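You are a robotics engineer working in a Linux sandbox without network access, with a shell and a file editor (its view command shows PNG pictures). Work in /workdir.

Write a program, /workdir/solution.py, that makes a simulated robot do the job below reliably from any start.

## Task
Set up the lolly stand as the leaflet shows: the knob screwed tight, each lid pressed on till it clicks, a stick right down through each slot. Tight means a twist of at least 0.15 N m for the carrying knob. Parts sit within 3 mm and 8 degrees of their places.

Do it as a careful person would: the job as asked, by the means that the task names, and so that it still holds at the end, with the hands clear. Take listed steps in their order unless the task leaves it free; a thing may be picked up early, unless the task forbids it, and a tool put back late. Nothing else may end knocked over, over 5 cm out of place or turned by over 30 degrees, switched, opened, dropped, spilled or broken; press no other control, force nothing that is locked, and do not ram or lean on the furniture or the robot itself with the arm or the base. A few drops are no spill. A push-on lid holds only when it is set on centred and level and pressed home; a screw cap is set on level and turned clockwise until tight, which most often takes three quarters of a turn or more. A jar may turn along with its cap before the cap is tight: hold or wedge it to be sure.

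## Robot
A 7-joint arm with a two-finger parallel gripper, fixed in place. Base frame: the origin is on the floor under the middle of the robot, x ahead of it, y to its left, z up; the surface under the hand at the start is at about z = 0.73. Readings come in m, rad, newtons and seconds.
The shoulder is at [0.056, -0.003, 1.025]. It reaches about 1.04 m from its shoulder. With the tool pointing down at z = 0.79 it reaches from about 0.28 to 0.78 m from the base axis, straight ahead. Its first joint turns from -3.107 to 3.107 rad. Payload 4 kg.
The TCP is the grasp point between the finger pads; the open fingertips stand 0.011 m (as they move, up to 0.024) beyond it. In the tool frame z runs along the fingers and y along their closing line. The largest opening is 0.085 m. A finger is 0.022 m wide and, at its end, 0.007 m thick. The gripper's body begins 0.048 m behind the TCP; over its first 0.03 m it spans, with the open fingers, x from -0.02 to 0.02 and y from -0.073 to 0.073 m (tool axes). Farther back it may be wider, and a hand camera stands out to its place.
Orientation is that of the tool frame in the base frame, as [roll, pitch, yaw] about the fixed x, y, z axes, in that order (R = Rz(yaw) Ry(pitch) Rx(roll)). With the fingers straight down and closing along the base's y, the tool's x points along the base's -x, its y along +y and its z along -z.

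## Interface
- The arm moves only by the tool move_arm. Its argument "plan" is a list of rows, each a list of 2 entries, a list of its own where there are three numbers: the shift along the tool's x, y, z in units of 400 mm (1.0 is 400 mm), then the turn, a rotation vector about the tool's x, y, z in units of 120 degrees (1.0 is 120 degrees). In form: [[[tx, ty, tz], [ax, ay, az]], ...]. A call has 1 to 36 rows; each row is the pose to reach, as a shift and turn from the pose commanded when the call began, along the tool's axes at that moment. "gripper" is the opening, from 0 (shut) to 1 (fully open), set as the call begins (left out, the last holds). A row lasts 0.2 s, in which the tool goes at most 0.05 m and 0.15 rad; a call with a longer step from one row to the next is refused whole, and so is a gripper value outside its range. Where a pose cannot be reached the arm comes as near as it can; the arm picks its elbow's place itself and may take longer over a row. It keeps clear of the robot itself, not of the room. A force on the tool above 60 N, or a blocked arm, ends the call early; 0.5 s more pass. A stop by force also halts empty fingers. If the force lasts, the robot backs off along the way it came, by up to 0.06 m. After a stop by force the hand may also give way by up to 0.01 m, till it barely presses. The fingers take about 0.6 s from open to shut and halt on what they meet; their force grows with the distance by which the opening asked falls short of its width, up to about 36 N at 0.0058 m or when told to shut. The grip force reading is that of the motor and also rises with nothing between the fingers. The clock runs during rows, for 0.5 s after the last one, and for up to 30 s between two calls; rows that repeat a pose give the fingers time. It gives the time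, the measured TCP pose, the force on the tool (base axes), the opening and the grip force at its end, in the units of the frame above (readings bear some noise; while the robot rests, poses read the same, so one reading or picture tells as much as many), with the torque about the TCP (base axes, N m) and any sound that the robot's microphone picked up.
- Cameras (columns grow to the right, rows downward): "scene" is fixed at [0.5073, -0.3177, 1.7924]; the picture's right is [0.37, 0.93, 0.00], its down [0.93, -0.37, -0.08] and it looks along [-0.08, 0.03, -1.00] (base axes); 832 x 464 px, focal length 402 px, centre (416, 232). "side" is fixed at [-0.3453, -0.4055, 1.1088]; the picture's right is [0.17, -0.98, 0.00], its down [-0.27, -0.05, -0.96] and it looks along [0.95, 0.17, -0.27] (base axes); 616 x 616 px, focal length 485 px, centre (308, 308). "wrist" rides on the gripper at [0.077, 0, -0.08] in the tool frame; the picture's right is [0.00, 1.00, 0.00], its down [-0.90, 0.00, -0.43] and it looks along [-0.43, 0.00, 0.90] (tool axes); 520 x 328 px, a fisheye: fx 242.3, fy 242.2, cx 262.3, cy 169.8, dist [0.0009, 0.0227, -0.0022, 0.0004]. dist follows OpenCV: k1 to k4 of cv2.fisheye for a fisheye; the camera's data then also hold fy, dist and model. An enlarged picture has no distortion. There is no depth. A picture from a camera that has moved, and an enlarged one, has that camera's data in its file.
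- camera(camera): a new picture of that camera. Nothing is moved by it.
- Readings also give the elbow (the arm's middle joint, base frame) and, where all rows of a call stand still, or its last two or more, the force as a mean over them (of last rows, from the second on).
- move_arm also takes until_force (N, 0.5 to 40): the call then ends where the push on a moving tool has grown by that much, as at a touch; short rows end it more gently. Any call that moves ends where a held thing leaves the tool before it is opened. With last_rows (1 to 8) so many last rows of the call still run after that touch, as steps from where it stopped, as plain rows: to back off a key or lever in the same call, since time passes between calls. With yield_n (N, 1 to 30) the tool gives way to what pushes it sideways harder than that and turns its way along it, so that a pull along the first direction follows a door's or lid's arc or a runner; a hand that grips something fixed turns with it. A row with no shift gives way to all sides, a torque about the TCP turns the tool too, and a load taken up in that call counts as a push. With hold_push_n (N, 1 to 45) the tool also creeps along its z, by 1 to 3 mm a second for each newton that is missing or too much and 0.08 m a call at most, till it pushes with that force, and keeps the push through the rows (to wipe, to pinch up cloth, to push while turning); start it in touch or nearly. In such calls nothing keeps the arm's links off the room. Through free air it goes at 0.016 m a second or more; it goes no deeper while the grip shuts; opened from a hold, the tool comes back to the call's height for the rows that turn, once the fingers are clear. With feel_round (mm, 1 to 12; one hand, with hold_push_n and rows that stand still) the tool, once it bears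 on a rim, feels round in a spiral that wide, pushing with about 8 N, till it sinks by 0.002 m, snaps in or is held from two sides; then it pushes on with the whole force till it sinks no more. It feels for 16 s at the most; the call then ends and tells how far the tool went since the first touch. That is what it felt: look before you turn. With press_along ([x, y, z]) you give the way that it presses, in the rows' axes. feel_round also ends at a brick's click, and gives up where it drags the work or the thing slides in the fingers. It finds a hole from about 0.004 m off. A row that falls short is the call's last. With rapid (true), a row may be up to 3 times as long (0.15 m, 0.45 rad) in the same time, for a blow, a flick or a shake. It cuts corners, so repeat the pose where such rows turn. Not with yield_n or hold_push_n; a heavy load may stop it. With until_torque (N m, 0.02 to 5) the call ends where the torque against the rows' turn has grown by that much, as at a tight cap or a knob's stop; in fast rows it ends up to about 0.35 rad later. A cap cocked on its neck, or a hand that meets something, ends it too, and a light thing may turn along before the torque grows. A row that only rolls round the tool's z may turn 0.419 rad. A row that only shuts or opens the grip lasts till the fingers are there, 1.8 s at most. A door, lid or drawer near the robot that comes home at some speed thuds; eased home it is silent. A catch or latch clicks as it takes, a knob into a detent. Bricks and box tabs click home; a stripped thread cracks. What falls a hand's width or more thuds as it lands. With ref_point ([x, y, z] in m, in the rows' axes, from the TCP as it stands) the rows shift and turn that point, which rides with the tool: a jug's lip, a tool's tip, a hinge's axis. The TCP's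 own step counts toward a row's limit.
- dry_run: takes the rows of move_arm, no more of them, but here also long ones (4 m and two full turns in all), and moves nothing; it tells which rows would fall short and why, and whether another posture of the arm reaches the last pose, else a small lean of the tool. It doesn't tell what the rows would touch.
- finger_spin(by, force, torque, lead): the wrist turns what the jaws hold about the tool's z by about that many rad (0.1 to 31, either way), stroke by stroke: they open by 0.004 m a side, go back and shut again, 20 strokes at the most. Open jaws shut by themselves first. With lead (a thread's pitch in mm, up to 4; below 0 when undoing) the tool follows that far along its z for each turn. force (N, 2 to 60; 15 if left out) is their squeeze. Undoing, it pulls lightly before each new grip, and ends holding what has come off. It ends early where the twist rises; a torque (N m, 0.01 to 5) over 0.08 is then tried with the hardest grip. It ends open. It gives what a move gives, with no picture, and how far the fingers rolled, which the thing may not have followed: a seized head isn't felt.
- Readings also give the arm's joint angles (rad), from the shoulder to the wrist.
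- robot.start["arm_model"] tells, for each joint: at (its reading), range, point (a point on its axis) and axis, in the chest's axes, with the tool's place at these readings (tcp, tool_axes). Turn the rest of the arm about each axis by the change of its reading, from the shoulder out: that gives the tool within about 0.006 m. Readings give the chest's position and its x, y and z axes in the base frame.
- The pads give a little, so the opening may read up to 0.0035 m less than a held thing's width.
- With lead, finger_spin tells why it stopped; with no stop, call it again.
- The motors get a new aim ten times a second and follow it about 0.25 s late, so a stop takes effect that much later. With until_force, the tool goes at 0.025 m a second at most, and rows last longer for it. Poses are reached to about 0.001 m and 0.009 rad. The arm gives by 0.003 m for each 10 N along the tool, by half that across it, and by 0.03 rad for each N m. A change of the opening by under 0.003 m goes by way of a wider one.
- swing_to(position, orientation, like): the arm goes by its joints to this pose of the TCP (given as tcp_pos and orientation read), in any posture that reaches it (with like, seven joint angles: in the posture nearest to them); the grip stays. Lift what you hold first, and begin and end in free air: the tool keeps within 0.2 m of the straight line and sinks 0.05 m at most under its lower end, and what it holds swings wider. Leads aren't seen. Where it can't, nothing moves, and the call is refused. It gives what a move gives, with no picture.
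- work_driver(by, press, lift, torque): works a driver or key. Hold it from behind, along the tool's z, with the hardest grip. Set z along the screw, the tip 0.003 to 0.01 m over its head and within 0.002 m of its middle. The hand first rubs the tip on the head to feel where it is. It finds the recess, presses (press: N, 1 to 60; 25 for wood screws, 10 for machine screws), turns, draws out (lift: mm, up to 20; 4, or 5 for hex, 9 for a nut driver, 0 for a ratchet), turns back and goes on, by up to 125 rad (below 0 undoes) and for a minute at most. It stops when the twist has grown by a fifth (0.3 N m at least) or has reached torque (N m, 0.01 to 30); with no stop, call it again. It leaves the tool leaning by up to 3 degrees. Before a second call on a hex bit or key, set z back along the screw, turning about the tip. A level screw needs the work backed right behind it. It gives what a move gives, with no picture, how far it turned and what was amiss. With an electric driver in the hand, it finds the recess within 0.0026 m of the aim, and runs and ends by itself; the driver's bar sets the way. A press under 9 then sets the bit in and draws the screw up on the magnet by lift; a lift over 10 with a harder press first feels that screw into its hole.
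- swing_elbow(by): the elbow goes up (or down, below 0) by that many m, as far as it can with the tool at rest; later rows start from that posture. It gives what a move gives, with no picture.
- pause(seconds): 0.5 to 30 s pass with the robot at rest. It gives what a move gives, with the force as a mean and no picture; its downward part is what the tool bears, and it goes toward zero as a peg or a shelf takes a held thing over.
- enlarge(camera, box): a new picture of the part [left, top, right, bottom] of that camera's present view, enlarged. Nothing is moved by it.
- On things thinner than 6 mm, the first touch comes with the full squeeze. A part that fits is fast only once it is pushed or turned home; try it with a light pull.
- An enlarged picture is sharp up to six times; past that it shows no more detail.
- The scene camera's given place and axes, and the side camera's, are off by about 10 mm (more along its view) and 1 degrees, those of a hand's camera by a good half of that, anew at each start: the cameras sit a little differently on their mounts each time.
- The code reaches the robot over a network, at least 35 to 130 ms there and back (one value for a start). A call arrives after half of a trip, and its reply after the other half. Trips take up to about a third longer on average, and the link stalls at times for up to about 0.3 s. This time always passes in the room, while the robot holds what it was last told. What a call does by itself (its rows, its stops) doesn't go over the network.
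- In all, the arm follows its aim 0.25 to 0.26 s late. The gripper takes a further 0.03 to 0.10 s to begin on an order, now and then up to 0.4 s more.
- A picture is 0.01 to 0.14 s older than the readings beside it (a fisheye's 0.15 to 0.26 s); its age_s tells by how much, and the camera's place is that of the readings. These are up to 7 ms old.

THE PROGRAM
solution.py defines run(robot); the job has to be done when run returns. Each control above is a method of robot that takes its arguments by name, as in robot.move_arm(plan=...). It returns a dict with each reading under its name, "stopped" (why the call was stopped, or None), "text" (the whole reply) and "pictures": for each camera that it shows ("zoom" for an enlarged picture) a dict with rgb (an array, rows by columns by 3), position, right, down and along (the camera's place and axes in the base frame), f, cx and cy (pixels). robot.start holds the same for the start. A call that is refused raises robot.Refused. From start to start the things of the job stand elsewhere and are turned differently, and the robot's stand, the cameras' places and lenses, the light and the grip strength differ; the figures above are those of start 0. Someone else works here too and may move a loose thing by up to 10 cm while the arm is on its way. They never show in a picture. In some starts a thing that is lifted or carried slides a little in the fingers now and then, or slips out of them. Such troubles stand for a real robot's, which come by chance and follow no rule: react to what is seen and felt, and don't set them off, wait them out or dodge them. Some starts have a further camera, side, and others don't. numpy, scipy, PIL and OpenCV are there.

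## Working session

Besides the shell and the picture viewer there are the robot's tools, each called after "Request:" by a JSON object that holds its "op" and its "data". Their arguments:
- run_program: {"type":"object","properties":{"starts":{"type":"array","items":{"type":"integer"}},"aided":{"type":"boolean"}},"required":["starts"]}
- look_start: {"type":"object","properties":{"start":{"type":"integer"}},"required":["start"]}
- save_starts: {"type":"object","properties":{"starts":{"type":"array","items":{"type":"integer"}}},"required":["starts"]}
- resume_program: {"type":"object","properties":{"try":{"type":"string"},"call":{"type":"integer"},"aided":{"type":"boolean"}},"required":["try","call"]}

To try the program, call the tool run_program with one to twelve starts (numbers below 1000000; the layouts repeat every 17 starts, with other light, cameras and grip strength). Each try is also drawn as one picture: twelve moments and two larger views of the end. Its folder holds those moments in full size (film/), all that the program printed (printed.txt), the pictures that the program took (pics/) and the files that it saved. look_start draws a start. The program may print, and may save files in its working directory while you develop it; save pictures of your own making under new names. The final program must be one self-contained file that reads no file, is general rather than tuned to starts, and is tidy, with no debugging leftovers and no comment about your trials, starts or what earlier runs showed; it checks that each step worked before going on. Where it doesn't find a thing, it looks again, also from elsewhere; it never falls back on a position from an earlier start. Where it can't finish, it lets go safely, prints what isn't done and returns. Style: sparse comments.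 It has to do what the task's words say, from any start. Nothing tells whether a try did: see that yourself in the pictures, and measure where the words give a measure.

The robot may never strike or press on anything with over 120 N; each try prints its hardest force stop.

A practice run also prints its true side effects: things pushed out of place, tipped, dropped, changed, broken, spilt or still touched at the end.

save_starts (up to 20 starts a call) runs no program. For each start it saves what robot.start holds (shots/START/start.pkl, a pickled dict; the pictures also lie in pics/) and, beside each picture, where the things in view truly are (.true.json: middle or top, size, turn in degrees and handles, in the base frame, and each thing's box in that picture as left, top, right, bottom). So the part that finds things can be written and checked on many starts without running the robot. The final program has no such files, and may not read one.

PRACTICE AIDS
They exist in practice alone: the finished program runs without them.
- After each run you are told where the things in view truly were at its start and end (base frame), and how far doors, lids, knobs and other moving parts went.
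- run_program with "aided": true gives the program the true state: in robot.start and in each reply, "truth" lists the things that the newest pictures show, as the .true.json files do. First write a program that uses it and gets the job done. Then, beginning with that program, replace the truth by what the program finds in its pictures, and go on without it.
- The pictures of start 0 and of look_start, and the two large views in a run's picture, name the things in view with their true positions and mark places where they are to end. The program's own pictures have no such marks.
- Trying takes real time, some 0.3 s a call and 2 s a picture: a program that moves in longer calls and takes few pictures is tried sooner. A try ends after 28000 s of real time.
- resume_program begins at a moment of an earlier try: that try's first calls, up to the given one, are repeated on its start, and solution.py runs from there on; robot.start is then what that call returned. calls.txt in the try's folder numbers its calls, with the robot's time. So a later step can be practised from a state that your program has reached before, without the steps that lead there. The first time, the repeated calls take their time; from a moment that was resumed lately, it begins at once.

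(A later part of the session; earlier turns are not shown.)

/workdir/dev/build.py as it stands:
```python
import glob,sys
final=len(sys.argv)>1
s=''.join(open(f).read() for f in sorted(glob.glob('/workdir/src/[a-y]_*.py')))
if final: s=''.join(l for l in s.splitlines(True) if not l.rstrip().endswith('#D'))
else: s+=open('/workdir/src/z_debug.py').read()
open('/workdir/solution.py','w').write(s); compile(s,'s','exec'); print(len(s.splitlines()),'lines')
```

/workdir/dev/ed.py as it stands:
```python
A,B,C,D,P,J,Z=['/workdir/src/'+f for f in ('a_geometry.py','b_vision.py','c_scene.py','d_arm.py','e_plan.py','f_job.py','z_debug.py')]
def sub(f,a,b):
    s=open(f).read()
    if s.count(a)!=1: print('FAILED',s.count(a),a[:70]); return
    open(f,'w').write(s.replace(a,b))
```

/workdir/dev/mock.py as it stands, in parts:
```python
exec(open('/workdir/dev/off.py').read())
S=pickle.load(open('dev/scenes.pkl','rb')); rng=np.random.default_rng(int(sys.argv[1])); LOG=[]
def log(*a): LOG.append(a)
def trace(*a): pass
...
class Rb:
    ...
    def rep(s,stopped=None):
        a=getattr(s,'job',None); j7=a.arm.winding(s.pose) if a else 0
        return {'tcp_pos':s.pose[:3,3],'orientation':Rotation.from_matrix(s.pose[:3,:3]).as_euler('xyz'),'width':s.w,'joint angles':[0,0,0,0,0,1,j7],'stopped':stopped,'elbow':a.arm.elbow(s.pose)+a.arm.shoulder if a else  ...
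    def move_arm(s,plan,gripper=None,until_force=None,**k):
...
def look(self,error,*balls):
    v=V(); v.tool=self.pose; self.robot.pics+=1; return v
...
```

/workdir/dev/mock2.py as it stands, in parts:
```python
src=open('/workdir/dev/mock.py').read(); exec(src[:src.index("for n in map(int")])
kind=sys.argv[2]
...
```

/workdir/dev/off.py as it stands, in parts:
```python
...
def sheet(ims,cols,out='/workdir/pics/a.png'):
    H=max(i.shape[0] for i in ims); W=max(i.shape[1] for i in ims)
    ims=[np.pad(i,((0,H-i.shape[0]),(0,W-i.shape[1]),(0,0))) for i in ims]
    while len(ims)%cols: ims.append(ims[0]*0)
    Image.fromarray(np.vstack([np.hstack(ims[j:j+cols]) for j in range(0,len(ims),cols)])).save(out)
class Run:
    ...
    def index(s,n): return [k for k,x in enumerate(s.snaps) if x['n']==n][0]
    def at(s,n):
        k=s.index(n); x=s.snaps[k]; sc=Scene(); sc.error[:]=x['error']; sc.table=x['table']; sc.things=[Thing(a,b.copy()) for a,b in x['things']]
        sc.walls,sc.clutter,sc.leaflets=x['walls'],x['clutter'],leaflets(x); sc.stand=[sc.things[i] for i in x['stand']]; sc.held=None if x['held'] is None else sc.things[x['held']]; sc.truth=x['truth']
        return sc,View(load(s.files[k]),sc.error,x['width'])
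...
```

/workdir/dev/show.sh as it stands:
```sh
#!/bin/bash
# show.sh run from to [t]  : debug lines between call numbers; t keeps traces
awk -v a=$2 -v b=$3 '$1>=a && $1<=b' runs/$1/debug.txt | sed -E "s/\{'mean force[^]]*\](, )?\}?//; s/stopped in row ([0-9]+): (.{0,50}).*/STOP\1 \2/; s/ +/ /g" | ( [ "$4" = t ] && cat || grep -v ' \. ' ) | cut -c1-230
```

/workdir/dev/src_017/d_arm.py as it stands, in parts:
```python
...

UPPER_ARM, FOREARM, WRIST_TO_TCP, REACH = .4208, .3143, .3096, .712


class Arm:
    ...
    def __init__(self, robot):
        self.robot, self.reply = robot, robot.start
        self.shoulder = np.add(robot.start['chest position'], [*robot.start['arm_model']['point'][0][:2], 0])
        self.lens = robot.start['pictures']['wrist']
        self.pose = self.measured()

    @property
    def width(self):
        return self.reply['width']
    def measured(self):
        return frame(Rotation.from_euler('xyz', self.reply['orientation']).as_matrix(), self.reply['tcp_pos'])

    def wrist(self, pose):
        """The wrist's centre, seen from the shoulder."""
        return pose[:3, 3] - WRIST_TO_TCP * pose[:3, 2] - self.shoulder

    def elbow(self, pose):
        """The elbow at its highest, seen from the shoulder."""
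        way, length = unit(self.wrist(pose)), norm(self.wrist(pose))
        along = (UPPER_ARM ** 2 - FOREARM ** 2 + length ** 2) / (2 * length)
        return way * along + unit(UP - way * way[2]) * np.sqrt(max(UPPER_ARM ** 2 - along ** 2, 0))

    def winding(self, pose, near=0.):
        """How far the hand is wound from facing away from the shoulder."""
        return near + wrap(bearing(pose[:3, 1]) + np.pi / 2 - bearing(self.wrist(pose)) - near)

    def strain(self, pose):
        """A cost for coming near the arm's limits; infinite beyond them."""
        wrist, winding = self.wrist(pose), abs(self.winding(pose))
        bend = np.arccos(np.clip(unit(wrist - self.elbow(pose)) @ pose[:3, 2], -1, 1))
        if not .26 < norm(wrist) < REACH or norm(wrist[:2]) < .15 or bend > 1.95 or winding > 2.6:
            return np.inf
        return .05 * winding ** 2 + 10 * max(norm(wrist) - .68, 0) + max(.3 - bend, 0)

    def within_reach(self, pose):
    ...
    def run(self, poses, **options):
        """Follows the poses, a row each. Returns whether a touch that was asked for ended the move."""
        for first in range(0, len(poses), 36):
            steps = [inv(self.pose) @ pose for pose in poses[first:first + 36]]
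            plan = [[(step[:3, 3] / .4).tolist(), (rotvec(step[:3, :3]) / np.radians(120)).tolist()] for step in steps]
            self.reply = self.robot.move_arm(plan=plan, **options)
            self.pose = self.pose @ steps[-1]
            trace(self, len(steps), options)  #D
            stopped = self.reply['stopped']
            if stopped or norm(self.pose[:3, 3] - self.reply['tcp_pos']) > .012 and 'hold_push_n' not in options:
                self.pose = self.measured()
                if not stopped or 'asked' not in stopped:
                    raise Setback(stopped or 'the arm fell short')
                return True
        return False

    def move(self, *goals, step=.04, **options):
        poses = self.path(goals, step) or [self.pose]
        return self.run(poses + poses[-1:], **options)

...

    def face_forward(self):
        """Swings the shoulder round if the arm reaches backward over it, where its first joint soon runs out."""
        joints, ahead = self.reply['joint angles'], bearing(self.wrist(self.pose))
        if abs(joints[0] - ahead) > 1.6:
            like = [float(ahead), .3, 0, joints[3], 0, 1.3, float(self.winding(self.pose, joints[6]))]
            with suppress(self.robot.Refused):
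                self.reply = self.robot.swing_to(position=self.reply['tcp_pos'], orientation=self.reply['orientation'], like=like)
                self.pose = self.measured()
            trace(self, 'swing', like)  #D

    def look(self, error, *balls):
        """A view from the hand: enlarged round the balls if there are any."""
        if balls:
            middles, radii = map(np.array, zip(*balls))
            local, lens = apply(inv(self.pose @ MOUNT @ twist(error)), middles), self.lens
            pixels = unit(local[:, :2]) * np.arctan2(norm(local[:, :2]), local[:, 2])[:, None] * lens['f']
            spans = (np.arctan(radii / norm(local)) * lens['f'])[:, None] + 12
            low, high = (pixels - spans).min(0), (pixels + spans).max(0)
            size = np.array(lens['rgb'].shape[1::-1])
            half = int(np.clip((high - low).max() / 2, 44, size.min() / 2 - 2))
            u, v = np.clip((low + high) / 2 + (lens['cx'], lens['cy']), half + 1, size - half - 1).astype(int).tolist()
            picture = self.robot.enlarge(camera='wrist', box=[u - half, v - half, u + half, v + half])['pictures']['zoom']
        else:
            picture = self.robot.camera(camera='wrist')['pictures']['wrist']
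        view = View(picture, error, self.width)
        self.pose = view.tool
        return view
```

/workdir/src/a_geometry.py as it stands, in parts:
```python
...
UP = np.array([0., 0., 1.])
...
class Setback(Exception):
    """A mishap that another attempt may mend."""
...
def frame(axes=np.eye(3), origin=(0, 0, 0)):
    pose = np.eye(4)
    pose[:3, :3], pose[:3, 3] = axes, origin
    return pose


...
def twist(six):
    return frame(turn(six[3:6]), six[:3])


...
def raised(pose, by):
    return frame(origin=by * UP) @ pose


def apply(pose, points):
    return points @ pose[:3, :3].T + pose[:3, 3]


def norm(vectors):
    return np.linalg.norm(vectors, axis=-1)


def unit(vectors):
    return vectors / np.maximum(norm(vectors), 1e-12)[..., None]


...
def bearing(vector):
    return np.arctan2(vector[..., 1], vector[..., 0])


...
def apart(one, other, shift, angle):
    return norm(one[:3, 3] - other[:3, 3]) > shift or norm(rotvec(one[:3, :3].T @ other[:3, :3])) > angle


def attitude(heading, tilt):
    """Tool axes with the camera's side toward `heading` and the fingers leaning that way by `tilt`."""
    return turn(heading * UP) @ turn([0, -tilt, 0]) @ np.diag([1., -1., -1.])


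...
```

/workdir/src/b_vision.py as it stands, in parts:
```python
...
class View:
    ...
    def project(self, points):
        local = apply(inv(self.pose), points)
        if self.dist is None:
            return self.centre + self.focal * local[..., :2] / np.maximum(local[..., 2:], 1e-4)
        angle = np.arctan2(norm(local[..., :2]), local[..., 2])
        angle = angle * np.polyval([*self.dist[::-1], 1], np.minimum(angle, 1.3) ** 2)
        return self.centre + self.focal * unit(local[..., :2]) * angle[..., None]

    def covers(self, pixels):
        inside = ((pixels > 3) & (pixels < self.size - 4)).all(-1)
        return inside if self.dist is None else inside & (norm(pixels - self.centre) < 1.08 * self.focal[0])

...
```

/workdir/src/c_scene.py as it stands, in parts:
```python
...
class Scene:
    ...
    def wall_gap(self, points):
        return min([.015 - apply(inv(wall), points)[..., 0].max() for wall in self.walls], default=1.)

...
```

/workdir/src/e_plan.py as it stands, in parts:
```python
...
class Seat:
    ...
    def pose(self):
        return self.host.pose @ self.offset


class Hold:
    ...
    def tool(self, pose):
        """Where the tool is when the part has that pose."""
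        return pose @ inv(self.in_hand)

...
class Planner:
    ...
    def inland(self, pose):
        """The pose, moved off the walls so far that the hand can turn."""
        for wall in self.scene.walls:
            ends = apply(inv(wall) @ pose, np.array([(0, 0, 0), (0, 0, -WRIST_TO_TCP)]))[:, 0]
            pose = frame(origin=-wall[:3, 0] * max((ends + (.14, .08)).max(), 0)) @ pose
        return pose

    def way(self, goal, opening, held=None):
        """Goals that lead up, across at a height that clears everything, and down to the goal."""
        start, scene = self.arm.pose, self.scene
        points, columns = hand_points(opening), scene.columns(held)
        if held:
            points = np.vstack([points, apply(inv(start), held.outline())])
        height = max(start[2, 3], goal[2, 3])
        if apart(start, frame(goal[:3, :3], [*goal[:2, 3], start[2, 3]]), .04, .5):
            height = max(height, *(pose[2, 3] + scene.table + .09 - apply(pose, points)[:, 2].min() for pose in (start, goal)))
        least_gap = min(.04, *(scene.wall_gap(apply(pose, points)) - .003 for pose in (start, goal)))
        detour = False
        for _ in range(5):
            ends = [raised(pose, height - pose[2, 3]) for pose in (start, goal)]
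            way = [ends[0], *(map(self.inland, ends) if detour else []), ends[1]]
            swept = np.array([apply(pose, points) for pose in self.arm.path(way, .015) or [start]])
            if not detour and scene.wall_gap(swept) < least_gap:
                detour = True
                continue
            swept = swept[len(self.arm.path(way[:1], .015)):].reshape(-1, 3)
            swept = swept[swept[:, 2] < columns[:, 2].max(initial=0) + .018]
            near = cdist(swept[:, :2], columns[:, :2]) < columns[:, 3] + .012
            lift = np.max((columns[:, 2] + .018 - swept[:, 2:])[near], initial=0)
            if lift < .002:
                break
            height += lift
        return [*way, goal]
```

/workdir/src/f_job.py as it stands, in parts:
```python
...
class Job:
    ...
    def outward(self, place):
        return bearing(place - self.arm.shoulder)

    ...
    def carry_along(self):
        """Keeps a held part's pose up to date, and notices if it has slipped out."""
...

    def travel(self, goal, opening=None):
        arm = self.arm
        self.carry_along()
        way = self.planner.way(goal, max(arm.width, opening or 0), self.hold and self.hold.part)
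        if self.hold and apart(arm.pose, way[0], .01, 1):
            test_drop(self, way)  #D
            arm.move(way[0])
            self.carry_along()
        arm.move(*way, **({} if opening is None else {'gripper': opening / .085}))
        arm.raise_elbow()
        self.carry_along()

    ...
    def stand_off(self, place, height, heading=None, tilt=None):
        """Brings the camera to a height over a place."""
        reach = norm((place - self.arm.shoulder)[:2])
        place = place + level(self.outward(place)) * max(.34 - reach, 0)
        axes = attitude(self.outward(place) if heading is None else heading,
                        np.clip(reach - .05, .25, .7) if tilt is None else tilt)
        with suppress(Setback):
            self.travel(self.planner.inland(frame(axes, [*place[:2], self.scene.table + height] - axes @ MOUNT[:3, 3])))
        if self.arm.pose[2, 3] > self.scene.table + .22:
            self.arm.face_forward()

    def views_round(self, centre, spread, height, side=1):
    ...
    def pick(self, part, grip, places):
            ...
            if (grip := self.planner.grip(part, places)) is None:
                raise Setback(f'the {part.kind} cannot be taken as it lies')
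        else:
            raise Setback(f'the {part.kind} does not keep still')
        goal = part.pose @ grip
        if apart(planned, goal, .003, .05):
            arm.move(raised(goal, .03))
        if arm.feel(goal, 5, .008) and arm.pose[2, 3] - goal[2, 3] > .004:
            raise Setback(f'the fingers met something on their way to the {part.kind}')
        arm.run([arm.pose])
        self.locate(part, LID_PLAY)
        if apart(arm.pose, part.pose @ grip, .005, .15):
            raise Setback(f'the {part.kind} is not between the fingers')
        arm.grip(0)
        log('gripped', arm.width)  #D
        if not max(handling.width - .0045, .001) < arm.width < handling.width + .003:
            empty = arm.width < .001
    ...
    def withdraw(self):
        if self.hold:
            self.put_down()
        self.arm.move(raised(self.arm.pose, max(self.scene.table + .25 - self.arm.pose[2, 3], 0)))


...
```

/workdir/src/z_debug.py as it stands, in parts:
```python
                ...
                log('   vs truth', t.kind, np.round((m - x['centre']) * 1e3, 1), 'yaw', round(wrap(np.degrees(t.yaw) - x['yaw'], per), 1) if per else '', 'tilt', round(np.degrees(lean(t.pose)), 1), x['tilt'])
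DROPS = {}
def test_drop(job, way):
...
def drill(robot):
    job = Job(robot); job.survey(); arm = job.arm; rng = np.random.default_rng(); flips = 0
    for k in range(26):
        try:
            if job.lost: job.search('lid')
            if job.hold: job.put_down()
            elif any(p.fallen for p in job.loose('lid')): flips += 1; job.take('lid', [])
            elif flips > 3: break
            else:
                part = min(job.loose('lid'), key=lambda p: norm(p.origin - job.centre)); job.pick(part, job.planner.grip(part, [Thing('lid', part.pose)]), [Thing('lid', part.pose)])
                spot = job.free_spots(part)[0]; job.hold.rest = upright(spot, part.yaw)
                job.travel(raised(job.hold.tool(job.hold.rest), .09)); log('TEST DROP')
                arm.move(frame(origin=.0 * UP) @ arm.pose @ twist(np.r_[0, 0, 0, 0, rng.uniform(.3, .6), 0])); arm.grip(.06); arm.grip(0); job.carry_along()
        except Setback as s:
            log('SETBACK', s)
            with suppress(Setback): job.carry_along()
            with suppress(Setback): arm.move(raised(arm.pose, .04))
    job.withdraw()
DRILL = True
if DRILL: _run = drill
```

View /workdir/runs/018_start42/film.png

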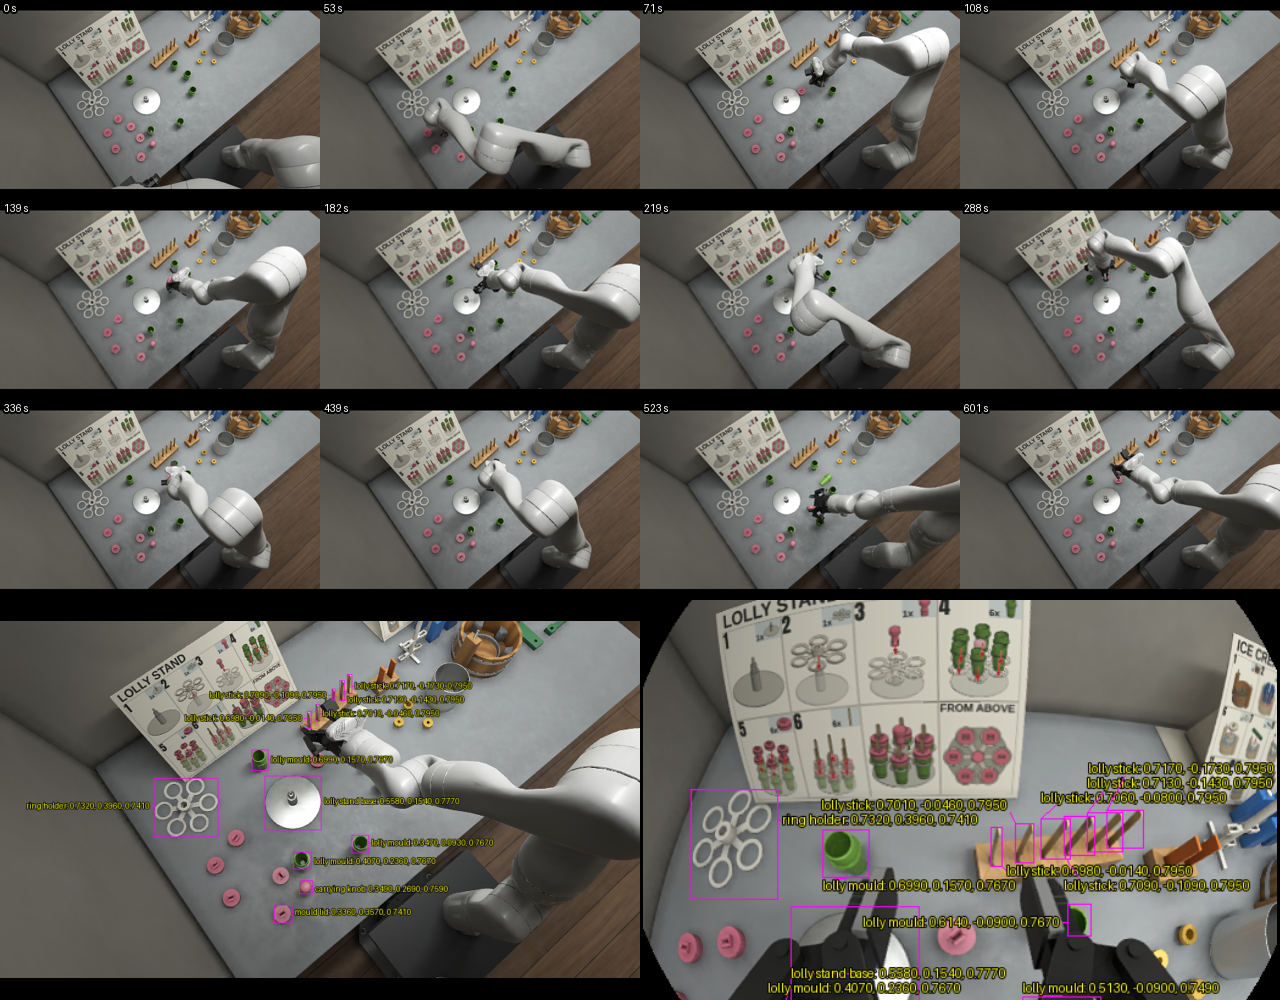

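```bash
cd /workdir && cat > /tmp/t3.py <<'E'
exec(open('/workdir/dev/off.py').read())
r=Run('018_start42'); ims=[]
for x,f in zip(r.snaps,r.files):
    if x['n']>236 and x['n']<320:
        sc,v=r.at(x['n']); p=v.project(np.array([.52,-.1,.76]))
        if v.covers(p) and (v.dist is not None):
            u,w=p.astype(int); im=np.pad(v.raw,((60,60),(60,60),(0,0)))[w:w+120,u:u+120]; im=cv2.resize(im,(200,200)); cv2.putText(im,str(x['n']),(2,16),0,.6,(255,0,0),2); ims.append(im)
sheet(ims,5)
E
python /tmp/t3.py; dev/show.sh 018_start42 287 298 t | cut -c1-170
```

```text
287 450.0 lid [ 0.5333 -0.0104 0.7422] [0.29 0.83]
287 450.0 grip lid [ 0.5333 -0.0104 0.7532] tilt 2.15 heading -3.1416 cost inf
287 450.0 grip lid [ 0.5333 -0.0104 0.7532] tilt -2.25 heading -2.3562 cost 2.3702
288 462.7 . 14 {'gripper': 0.6352941176470588} [ 0.5273 -0.0032 0.7859] d [ 1.2 -0.1 0. ] F [0.0, 0.2, -1.2] M -0.02 w 0.0542 j [ 1.2 1.1 0.9 2.2 -0.6 -0.1 -0.8] 
289 465.8 . elbow [-0.1171 0.1902 -0.0946] [ 0.5282 -0.0024 0.7857] d [ 2.1 0.7 -0.2] F [-1.1, -1.3, 0.4] M 0.0 w 0.0542 j [ 0.7 0.9 0.2 2.2 -1.3 -0.7 0. ] {'out of reach
290 465.8 located lid share 0.88 shift [-0.4 0. 0. ] turn [ 0. 0. -0.]
291 467.9 . 5 {'until_force': 5} [ 0.5248 -0.004 0.7558] d [-0.9 -0.9 -0.1] F [0.0, 0.1, -0.3] M 0.0 w 0.0542 j [ 0.7 1. 0.2 2.2 -1.3 -0.7 -0.1] 
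292 468.6 . 1 {} [ 0.525 -0.0038 0.7561] d [-0.7 -0.7 0.2] F [0.2, 1.0, 0.2] M 0.01 w 0.0542 j [ 0.7 1. 0.2 2.2 -1.3 -0.7 -0.1] 
293 468.6 located lid share 0.93 shift [-0.1 0.3 0. ] turn [0. 0. 0.]
294 470.3 . 4 {'gripper': 0.0} [ 0.5251 -0.0038 0.7561] d [ 0.3 0.1 -0.4] F [0.1, 0.8, 0.3] M 0.0 w 0.0434 j [ 0.7 1. 0.2 2.2 -1.3 -0.7 -0.1] 
294 470.3 gripped 0.0434
294 470.3 seat costs [ inf inf inf 8.9791 0.9291 0.9591 inf inf inf inf inf]
295 472.2 . 5 {} [ 0.5247 -0.0041 0.852 ] d [-0.1 -0.2 -1.3] F [-0.4, 0.4, 0.0] M 0.04 w 0.0434 j [ 0.7 0.7 0.3 2.2 -1.5 -0.7 0.3] 
296 476.5 . 17 {} [0.4475 0.0733 0.8126] d [-0.2 -0. -0.7] F [0.2, 0.0, 0.1] M -0.01 w 0.0434 j [-0.5 1.2 -1. 1.4 -2.7 -1.4 2.2] 
297 478.1 . elbow [-0.0067 -0.1819 -0.0882] [0.4475 0.0734 0.8129] d [-0.2 0.1 -0.4] F [0.6, -0.3, 0.9] M 0.03 w 0.0434 j [-0.4 1. -0.6 1.4 -3. -1.4 2.4] {'out of reach, 
298 478.1 in hand lid [0.91 0.9 0.6 0.16] shift [ 0.3 -0.2 -0.7] turn [1.2 2. 0. ]
298 478.1 SLID
```

View /workdir/pics/a.png

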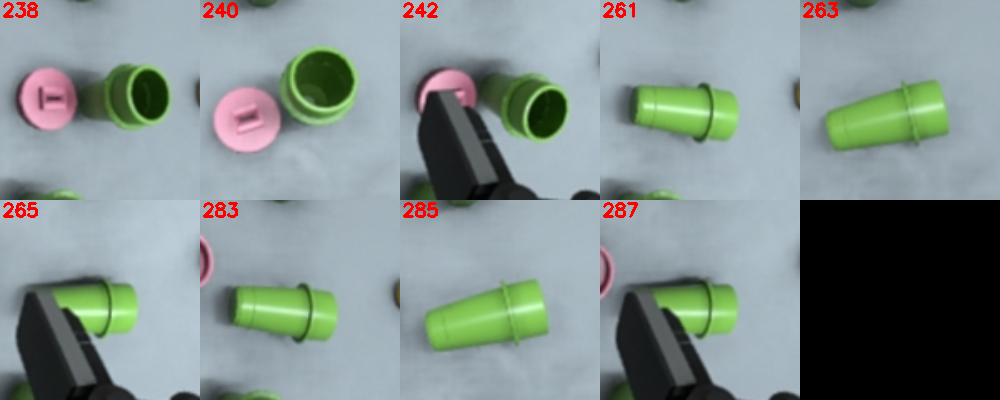

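```bash
cd /workdir && python - <<'E'
exec(open('dev/ed.py').read())
s=open(D).read(); a=s.index("    def face_forward"); b=s.index("    def look(self, error")
s=s[:a]+'''    def astray(self):
        """Whether the shoulder or the wrist is turning over, so that its joints soon run out."""
        joints = self.reply['joint angles']
        return max(abs(joints[0] - bearing(self.wrist(self.pose))), abs(joints[4])) > 1.3

    def swing(self, pose):
        """Goes by the joints to a pose in free air, arriving with the elbow up."""
        like = [float(bearing(self.wrist(pose))), .3, 0, 1.5, 0, 1.3, float(self.winding(pose))]
        orientation = Rotation.from_matrix(pose[:3, :3]).as_euler('xyz').tolist()
        with suppress(self.robot.Refused):
            self.reply = self.robot.swing_to(position=pose[:3, 3].tolist(), orientation=orientation, like=like)
            self.pose = self.measured()
        trace(self, 'swing', like)  #D

'''+s[b:]
open(D,'w').write(s)
sub(D,"""        self.pose = self.measured()

    @property
    def width""","""        self.pose, self.failed = self.measured(), []

    @property
    def width""")
sub(D,'''        """A cost for coming near the arm's limits; infinite beyond them."""''','''        """A cost for coming near the arm's limits, or near a pose that has failed; infinite beyond the limits."""''')
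sub(D,"""        return .05 * winding ** 2 + 10 * max(norm(wrist) - .68, 0) + max(.3 - bend, 0)
""","""        failures = sum(not apart(pose, other, .08, .3) for other in self.failed)
        return .05 * winding ** 2 + 10 * max(norm(wrist) - .68, 0) + max(.3 - bend, 0) + 2 * failures
""")
sub(D,"""                if not stopped or 'asked' not in stopped:
""","""                if not stopped or 'asked' not in stopped:
                    self.failed.append(poses[-1])
""")
sub(J,"""            raise Setback(f'the fingers met something""","""            arm.failed.append(goal)
            raise Setback(f'the fingers met something""")
sub(J,"""        arm = self.arm
        self.carry_along()
        way = ""","""        arm = self.arm
        if arm.astray() and apart(arm.pose, goal, .04, .5):
            self.regain_posture()
        self.carry_along()
        way = """)
sub(J,"""    def travel(self, goal""","""    def rise(self, height):
        self.arm.move(raised(self.arm.pose, max(self.scene.table + height - self.arm.pose[2, 3], 0)))

    def regain_posture(self):
        with suppress(Setback):
            self.rise(.3)
        if self.arm.pose[2, 3] > self.scene.table + .22:
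            self.arm.swing(self.planner.inland(frame(attitude(self.outward(self.centre), 0), self.centre + .31 * UP)))

    def travel(self, goal""")
sub(J,"""        if self.arm.pose[2, 3] > self.scene.table + .22:
            self.arm.face_forward()
""","")
sub(J,"""        arm.face_forward()
""","""        if arm.astray():
            arm.swing(arm.pose)
""")
sub(J,"""        self.arm.move(raised(self.arm.pose, max(self.scene.table + .25 - self.arm.pose[2, 3], 0)))
""","""        self.rise(.25)
""")
s=open('dev/mock.py').read().replace("'joint angles':[0,0,","'joint angles':[bearing(a.arm.wrist(s.pose)) if a else 0,0,"); open('dev/mock.py','w').write(s)
s=open(Z).read().replace("raised(job.hold.tool(job.hold.rest), .09)","raised(job.hold.tool(job.hold.rest), .09)").replace("rng.uniform(.3, .6)","rng.uniform(.9, 1.1) * (1 if job.hold else 0)").replace("range(26)","range(22)")
s=s.replace("arm.move(frame(origin=.0 * UP) @ arm.pose @ twist(np.r_[0, 0, 0, 0, rng.uniform(.9, 1.1) * (1 if job.hold else 0), 0]))","job.travel(frame(attitude(job.outward(spot), .9), spot + .12 * UP))")
open(Z,'w').write(s)
E
grep -n "swing" runs/016_start{46,56,57}/debug.txt | cut -c1-200; python dev/mock.py 1 0 5 | cut -c1-400; python dev/build.py
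```

```text
runs/016_start46/debug.txt:1:  1    7.8     . swing [-0.08681575168429816, 0.3, 0, 1.536, 0, 1.3, 3.2268149369919756] [ 0.4592 -0.0347  1.0796] d [0. 0. 0.] F [0.4, -0.5, 0.1] M 0.04 w 0.0851 j [-0.6 
runs/016_start56/debug.txt:1:  1    8.2     . swing [-0.15789766464814034, 0.3, 0, 1.524, 0, 1.3, 3.2998968499558177] [ 0.4556 -0.0629  1.0833] d [0. 0. 0.] F [0.4, -0.5, 0.1] M -0.02 w 0.0853 j [-0.8
runs/016_start57/debug.txt:1:  1    7.3     . swing [-0.012481434722827853, 0.3, 0, 1.63, 0, 1.3, 3.154665556595886] [ 0.4303 -0.0046  1.0766] d [0. 0. 0.] F [0.2, 0.6, -0.4] M 0.01 w 0.085 j [-0.5  0
0 24s 1427 186 75  holder(1.05):0.38/1.2 knob(0.92):0/0.1 mould(0.97):0/0.3 0/0.4 0/0.4 0/0.5 0.12/0.6 0.12/0.8[none left] lid(0.90):0.25/1.2 0/0.5 0.25/1.2 0/1.1 0/1.2 stick(1.01):0.25/1.3 0.25/1.2 0.25/1.1 0.12/1.1 0.25/1.1
5 31s 1535 208 84  holder(1.05):0.12/0.5 knob(0.92):0/0.1 mould(0.96):0.5/1.5 0/0.3 0/0.4 0/0.4 0/0.4 0/0.4 lid(0.91):-0.3/1.4 0/0.5 0/0.5 0/1.1 0/1.2 0/1.2 stick(1.01):0.12/1.0 0.12/0.9 0.25/1.2 0.12/0.9 0.12/0.8 0/0.4
1686 lines
```

Request:
{"op": "run_program", "data": {"starts": [35,57], "aided": true}}

```text
start 35: the program ran to its end; ended at 276 s after 110 calls; force stops 0; side effects: none; picture: runs/019_start35/film.png
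truly, at the start (base frame, m): lolly stand base middle [0.615, 0.023, 0.777], turned -90.0 degrees; ring holder middle [0.725, 0.25, 0.741], turned -60.0 degrees; lolly mould middle [0.451, -0.222, 0.767], turned -119.0 degrees; lolly stick middle [0.727, -0.104, 0.795], turned -5.0 degrees; lolly mould middle [0.736, -0.025, 0.767], turned 9.0 degrees; lolly stick middle [0.724, -0.136, 0.795], turned -5.0 degrees; lolly mould middle [0.689, -0.349, 0.767], turned -178.0 degrees; lolly stick middle [0.721, -0.17, 0.795], turned -5.0 degrees; lolly mould middle [0.502, -0.145, 0.767], turned -165.0 degrees; lolly stick middle [0.718, -0.2, 0.795], turned -5.0 degrees; lolly mould middle [0.587, -0.196, 0.767], turned 72.0 degrees; lolly stick middle [0.715, -0.234, 0.795], turned -5.0 degrees; lolly mould middle [0.803, -0.305, 0.767], turned -67.0 degrees; lolly stick middle [0.712, -0.264, 0.795], turned -5.0 degrees; carrying knob middle [0.381, -0.053, 0.759], turned -146.0 degrees; mould lid middle [0.474, 0.273, 0.741], turned 92.0 degrees
truly, at the end (base frame, m): lolly stand base middle [0.615, 0.023, 0.777], turned -90.0 degrees; ring holder middle [0.725, 0.25, 0.741], turned -60.0 degrees; lolly mould middle [0.451, -0.222, 0.767], turned -119.0 degrees; lolly stick middle [0.727, -0.104, 0.795], turned -5.0 degrees; lolly mould middle [0.736, -0.025, 0.767], turned 9.0 degrees; lolly stick middle [0.724, -0.136, 0.795], turned -5.0 degrees; lolly mould middle [0.689, -0.349, 0.767], turned -178.0 degrees; lolly stick middle [0.721, -0.17, 0.795], turned -5.0 degrees; lolly mould middle [0.502, -0.145, 0.767], turned -165.0 degrees; lolly stick middle [0.718, -0.2, 0.795], turned -5.0 degrees; lolly mould middle [0.587, -0.196, 0.767], turned 72.0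 degrees; lolly stick middle [0.715, -0.234, 0.795], turned -5.0 degrees; lolly mould middle [0.803, -0.305, 0.767], turned -67.0 degrees; lolly stick middle [0.712, -0.264, 0.795], turned -5.0 degrees; carrying knob middle [0.381, -0.053, 0.759], turned -146.0 degrees; mould lid middle [0.474, 0.273, 0.741], turned 92.0 degrees

start 57: the program ran to its end; ended at 612 s after 324 calls; force stops 0; side effects: none; picture: runs/019_start57/film.png
truly, at the start (base frame, m): lolly stand base middle [0.628, 0.327, 0.777], turned -3.0 degrees; ring holder middle [0.731, 0.553, 0.741], turned -60.0 degrees; lolly mould middle [0.364, 0.24, 0.767], turned 130.0 degrees; lolly stick middle [0.751, 0.18, 0.795], turned -9.0 degrees; lolly mould middle [0.628, -0.026, 0.767], turned 92.0 degrees; lolly stick middle [0.747, 0.148, 0.795], turned -9.0 degrees; lolly mould middle [0.55, 0.114, 0.767], turned -121.0 degrees; lolly stick middle [0.741, 0.114, 0.795], turned -9.0 degrees; lolly mould middle [0.442, 0.294, 0.767], turned 36.0 degrees; lolly stick middle [0.737, 0.085, 0.795], turned -9.0 degrees; lolly mould middle [0.805, -0.074, 0.767], turned 87.0 degrees; lolly stick middle [0.732, 0.051, 0.795], turned -9.0 degrees; lolly mould middle [0.648, 0.144, 0.767], turned -57.0 degrees; lolly stick middle [0.728, 0.022, 0.795], turned -9.0 degrees; carrying knob middle [0.372, 0.348, 0.759], turned -175.0 degrees; mould lid middle [0.344, 0.57, 0.741], turned -22.0 degrees
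truly, at the end (base frame, m): lolly stand base middle [0.628, 0.327, 0.777], turned -3.0 degrees; ring holder middle [0.731, 0.553, 0.741], turned -60.0 degrees; lolly mould middle [0.364, 0.24, 0.767], turned 130.0 degrees; lolly stick middle [0.751, 0.18, 0.795], turned -9.0 degrees; lolly mould middle [0.628, -0.026, 0.767], turned 92.0 degrees; lolly stick middle [0.747, 0.148, 0.795], turned -9.0 degrees; lolly mould middle [0.55, 0.114, 0.767], turned -121.0 degrees; lolly stick middle [0.741, 0.114, 0.795], turned -9.0 degrees; lolly mould middle [0.442, 0.294, 0.767], turned 36.0 degrees; lolly stick middle [0.737, 0.085, 0.795], turned -9.0 degrees; lolly mould middle [0.805, -0.074, 0.767], turned 87.0 degrees; lolly stick middle [0.732, 0.051, 0.795], turned -9.0 degrees; lolly mould middle [0.648, 0.144, 0.767], turned -57.0 degrees; lolly stick middle [0.728, 0.022, 0.795], turned -9.0 degrees; carrying knob middle [0.372, 0.348, 0.759], turned -175.0 degrees; mould lid middle [0.344, 0.57, 0.741], turned -22.0 degrees
```

```bash
cd /workdir; for r in 019_start35 019_start57; do echo == $r; grep -E "swing|SETBACK|TEST|tilt (-2|2|0.[6-9]|-0.[6-9])|  lid|fallen|SLID|Error|located lid share 0.[0-7]" runs/$r/debug.txt | grep -vE "cost inf|not where it was" | sed -E 's/ shift.*//; s/ +/ /g; s/swing \[[^]]*\]/swing/; s/ d \[.* j / j /' | cut -c1-120 | awk '$1>20 || /swing/' | head -50; done
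```

```text
== 019_start35
 30 72.1 TEST DROP
 41 95.2 . swing [ 0.6274 -0.0351 1.04 ] j [ 0.1 0.7 0.4 1. -0.2 1.6 0.1] 
 45 101.2 lid [0.5317 0.0359 0.7421] [0.32 0.5 ]
 45 101.2 grip lid [0.5317 0.0359 0.7531] tilt -2.35 heading -2.8798 cost 3.1825
 59 135.7 grip lid [ 0.5635 -0.2962 0.7531] tilt 0.97 heading 1.3488 cost 5.905
 60 142.8 SETBACK the arm fell short
 61 143.6 grip lid [ 0.5635 -0.2962 0.7531] tilt 0.97 heading 1.3488 cost 7.905
 62 147.7 SETBACK the arm fell short
 63 148.5 grip lid [ 0.5635 -0.2962 0.7531] tilt 0.97 heading 1.3488 cost 9.905
 64 153.6 SETBACK the arm fell short
 65 154.4 grip lid [ 0.5635 -0.2962 0.7531] tilt 0.97 heading 1.3488 cost 11.905
 66 160.1 SETBACK the arm fell short
 68 166.5 SETBACK the arm fell short
 69 167.4 grip lid [ 0.5635 -0.2962 0.7531] tilt 0.97 heading 1.3488 cost 13.905
 70 172.9 SETBACK the arm fell short
 73 182.9 located lid share 0.02
 81 195.4 lid [ 0.5828 -0.2679 0.7421] [0.35 0.77]
 81 195.4 grip lid [ 0.5828 -0.2679 0.7531] tilt -2.25 heading 2.618 cost 2.4185
 90 226.0 . swing [ 0.6272 -0.0351 1.0402] j [ 0.1 0.7 0.4 1. -0.2 1.6 0.2] 
 95 236.8 grip lid [0.4379 0.05 0.7531] tilt 0.97 heading 2.551 cost 2.8003
103 261.4 . swing [ 0.6273 -0.0348 1.04 ] j [ 0.1 0.7 0.4 1. -0.2 1.6 0.1] 
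106 267.4 SLID
== 019_start57
 1 16.7 . swing [ 0.4301 -0.0049 1.0764] j [ 0.4 0.1 0.4 1.6 -0.1 1.4 -3.1] 
 30 83.6 TEST DROP
 42 100.2 lid [0.4899 0.4351 0.7417] [0.8 0.55]
 52 114.5 TEST DROP
 64 131.4 lid [0.5006 0.4393 0.7417] [0.76 0.52]
 74 145.3 TEST DROP
 86 162.3 lid [0.5231 0.467 0.7417] [0.68 0.46]
 96 177.9 TEST DROP
109 194.7 lid [0.6141 0.196 0.7417] [0.73 0.55]
119 215.6 TEST DROP
132 233.9 fallen lid 0.8006
132 233.9 lid [0.5472 0.2715 0.7527] [0.28 0.79]
132 233.9 grip lid [0.5439 0.282 0.7527] tilt 0.97 heading 2.0011 cost 2.9754
155 280.8 TEST DROP
168 297.9 lid [0.5673 0.2144 0.7417] [0.54 0.79]
168 297.9 grip lid [0.5673 0.2144 0.7527] tilt -2.25 heading -3.1416 cost 2.4714
181 329.9 grip lid [0.3481 0.465 0.7527] tilt 0.97 heading -0.8658 cost 2.722
183 340.9 grip lid [0.3415 0.4641 0.7527] tilt 0.97 heading -0.8671 cost 2.7219
206 381.6 TEST DROP
219 399.3 lid [0.6282 0.2055 0.7417] [0.75 0.56]
229 416.3 TEST DROP
242 435.6 lid [0.6175 0.2305 0.7417] [0.72 0.56]
244 440.4 located lid share 0.73
246 445.3 located lid share 0.64
249 448.5 located lid share 0.65
252 453.9 TEST DROP
265 474.4 fallen lid 0.7482
265 474.4 lid [0.5622 0.27 0.7527] [0.28 0.25]
265 474.4 fallen lid 0.0
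267 477.3 fallen lid 0.8081
267 477.3 lid [0.5619 0.2665 0.7527] [0.16 0.27]
267 477.3 fallen lid 0.0005
269 480.4 fallen lid 0.8081
269 480.4 lid [0.5619 0.2665 0.7527] [0.16 0.27]
269 480.4 fallen lid 0.0005
271 484.1 fallen lid 0.838
271 484.1 lid [0.5616 0.2695 0.7527] [0.27 0.28]
271 484.1 fallen lid 0.2133
273 489.1 lid [0.563 0.2703 0.7417] [0.48 0.75]
273 489.1 grip lid [0.563 0.2703 0.7527] tilt -2.25 heading 2.3562 cost 2.6054
276 503.3 located lid share 0.62
279 506.1 located lid share 0.57
287 523.1 grip lid [0.3481 0.465 0.7527] tilt 0.97 heading -0.8658 cost 2.722
289 534.3 located lid share 0.10
297 546.6 lid [0.3253 0.4856 0.7417] [0.26 0.9 ]
297 546.6 grip lid [0.3253 0.4856 0.7527] tilt -2.25 heading 1.8326 cost 2.3847
310 577.5 grip lid [0.3481 0.465 0.7527] tilt 0.97 heading -0.8658 cost 2.722
```

```bash
cd /workdir && dev/show.sh 019_start35 56 73 t | grep " \. " | sed -E "s/F \[[^]]*\] M [-0-9.]* w [0-9.]*//; s/\{'gripper[^}]*\}//" | cut -c1-150; grep -E "^ *60 .* \. " runs/019_start35/debug.txt | cut -c150-600
```

```text
 57 132.7 . 16 {'until_force': 3} [ 0.5619 -0.3 0.7633] d [ 0.1 -0.4 9.3]  j [-0.8 1.2 0.2 1.1 -0.9 1.4 -0.7] STOP15 the force on the tool changed by 
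 58 134.3 . 4  [ 0.562 -0.3 0.7633] d [0.1 0. 0. ]  j [-0.8 1.2 0.2 1.1 -0.9 1.4 -0.7] 
 59 135.7 . 4 {} [ 0.5633 -0.3003 0.8036] d [ 1.4 -0.3 0.3]  j [-0.8 1.1 0.2 1.1 -0.9 1.5 -0.8] 
 60 142.8 . 33  [ 0.5118 -0.2513 0.8646] d [-64.9 25.8 71.1]  j [-0.6 1.3 -0.2 0.5 -0.1 2.1 -0.2] {'out of reach, approached as far as the arm can': '
 61 143.6 . 4 {} [ 0.5086 -0.2493 0.8784] d [ 1.5 -1.3 -26.2]  j [-0.7 1.2 -0.3 0.5 0. 2. -0.2] {'out of reach, approached as far as the arm can': 'ro
 62 147.7 . 21  [ 0.5091 -0.2495 0.8792] d [-67.6 27.6 85.7]  j [-0.7 1.2 -0.3 0.5 0.1 2.1 -0.2] {'out of reach, approached as far as the arm can': 'r
 63 148.5 . 4 {} [ 0.5097 -0.2494 0.8878] d [ 3.4 -1.8 -31.4]  j [-0.7 1.2 -0.3 0.5 0.1 2. -0.2] {'out of reach, approached as far as the arm can': 'r
 64 153.6 . 20  [ 0.5093 -0.2492 0.8876] d [-67.4 27.9 94.1]  j [-0.7 1.2 -0.3 0.5 0.1 2.1 -0.2] {'out of reach, approached as far as the arm can': 'r
 65 154.4 . 4 {} [ 0.509 -0.2495 0.8944] d [ 1.9 -1.8 -33.2]  j [-0.7 1.2 -0.3 0.6 0.1 2. -0.2] {'out of reach, approached as far as the arm can': 'ro
 66 160.1 . 20  [ 0.5101 -0.2502 0.8953] d [-66.6 26.9 101.8]  j [-0.7 1.2 -0.3 0.5 0.1 2.1 -0.1] {'out of reach, approached as far as the arm can': '
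 67 160.9 . 4 {} [ 0.51 -0.2499 0.901 ] d [ 2.6 -1.5 -34.3]  j [-0.7 1.2 -0.3 0.6 0.1 2. -0.1] {'out of reach, approached as far as the arm can': 'row
 68 166.5 . 20  [ 0.5135 -0.2525 0.904 ] d [-59.9 25. 109.1]  j [-0.6 1.2 -0. 0.5 -0.1 2.1 0. ] {'out of reach, approached as far as the arm can': 'ro
 69 167.4 . 4 {} [ 0.5132 -0.2532 0.9114] d [ 3.9 -3.4 -32.6]  j [-0.6 1.1 -0. 0.6 -0.1 2.1 0. ] {'out of reach, approached as far as the arm can': 'r
 70 172.9 . 19  [ 0.5132 -0.2527 0.9117] d [-63.5 24.4 118.2]  j [-0.6 1.1 -0. 0.6 -0.1 2.1 0. ] {'out of reach, approached as far as the arm can': 'r
 71 173.7 . 4 {} [ 0.5142 -0.2537 0.9188] d [ 4.9 -3.5 -32.9]  j [-0.6 1.1 -0. 0.6 -0.1 2.1 0. ] {'out of reach, approached as far as the arm can': 'r
 72 182.9 . 20  [ 0.573 -0.2768 0.7944] d [-0.4 0.7 -0.5]  j [-0.3 1. -0. 1.3 0.5 1.1 1.1] 
-0.2  0.5 -0.1  2.1 -0.2]  {'out of reach, approached as far as the arm can': 'row 14 (row 14: joint 6 at its end (1 is at the shoulder); short by 0.003 m and 0.07 rad)'}
```

```bash
cd /workdir && python - <<'E'
exec(open('dev/ed.py').read())
sub(D,"""        bend = np.arccos(np.clip(unit(wrist - self.elbow(pose)) @ pose[:3, 2], -1, 1))
        if not .26 < norm(wrist) < REACH or norm(wrist[:2]) < .15 or bend > 1.95 or winding > 2.6:""","""        if not .26 < norm(wrist) < REACH or norm(wrist[:2]) < .15 or bend > MOST_BEND or winding > 2.6:""")
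sub(D,"wrist, winding = self.wrist(pose), abs(self.winding(pose))","wrist, bend, winding = self.wrist(pose), self.bend(pose), abs(self.winding(pose))")
sub(D,"""    def winding(self""","""    def bend(self, pose):
        return np.arccos(np.clip(unit(self.wrist(pose) - self.elbow(pose)) @ pose[:3, 2], -1, 1))

    def winding(self""")
sub(D,"UPPER_ARM, FOREARM, WRIST_TO_TCP, REACH = .4208, .3143, .3096, .712\n","UPPER_ARM, FOREARM, WRIST_TO_TCP = .4208, .3143, .3096\nREACH, MOST_BEND = .712, 1.95\n")
sub(P,"""        detour = False
        for _ in range(5):
            ends = [raised(pose, height - pose[2, 3]) for pose in (start, goal)]
            way = [ends[0], *(map(self.inland, ends) if detour else []), ends[1]]
            swept = np.array([apply(pose, points) for pose in self.arm.path(way, .015) or [start]])
            if not detour and scene.wall_gap(swept) < least_gap:
                detour = True
                continue
""","""        unbend = avoid_walls = False
        for _ in range(6):
            ends = [raised(pose, height - pose[2, 3]) for pose in (start, goal)]
            via = [frame(attitude(bearing(pose[:3, 1]) + np.pi / 2, 0), pose[:3, 3]) for pose in ends] if unbend else []
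            way = [ends[0], *(map(self.inland, via or ends) if avoid_walls else via), ends[1]]
            path = self.arm.path(way, .015) or [start]
            swept = np.array([apply(pose, points) for pose in path])
            if not unbend and max(map(self.arm.bend, path)) > max(MOST_BEND, *map(self.arm.bend, ends)) + .03:
                log('unbend')  #D
                unbend = True
                continue
            if not avoid_walls and scene.wall_gap(swept) < least_gap:
                avoid_walls = True
                continue
""")
sub(Z,"DRILL = True","DRILL = False")
sub(Z,"DROPS = {}","DROPS = {'stick': 2, 'lid': 2, 'mould': 1}")
E
python dev/mock.py 1 0 5 | cut -c1-300; python dev/build.py
```

```text
0 30s 1427 186 75  holder(1.05):0.38/1.2 knob(0.92):0/0.1 mould(0.97):0/0.3 0/0.4 0/0.4 0/0.5 0.12/0.6 0.12/0.8[none left] lid(0.90):0.25/1.2 0/0.5 0.25/1.2 0/1.1 0/1.2 stick(1.01):0.25/1.3 0.25/1.2 0.25/1.1 0.12/1.1 0.25/1.1
5 29s 1535 208 84  holder(1.05):0.12/0.5 knob(0.92):0/0.1 mould(0.96):0.5/1.5 0/0.3 0/0.4 0/0.4 0/0.4 0/0.4 lid(0.91):-0.3/1.4 0/0.5 0/0.5 0/1.1 0/1.2 0/1.2 stick(1.01):0.12/1.0 0.12/0.9 0.25/1.2 0.12/0.9 0.12/0.8 0/0.4
1695 lines
```

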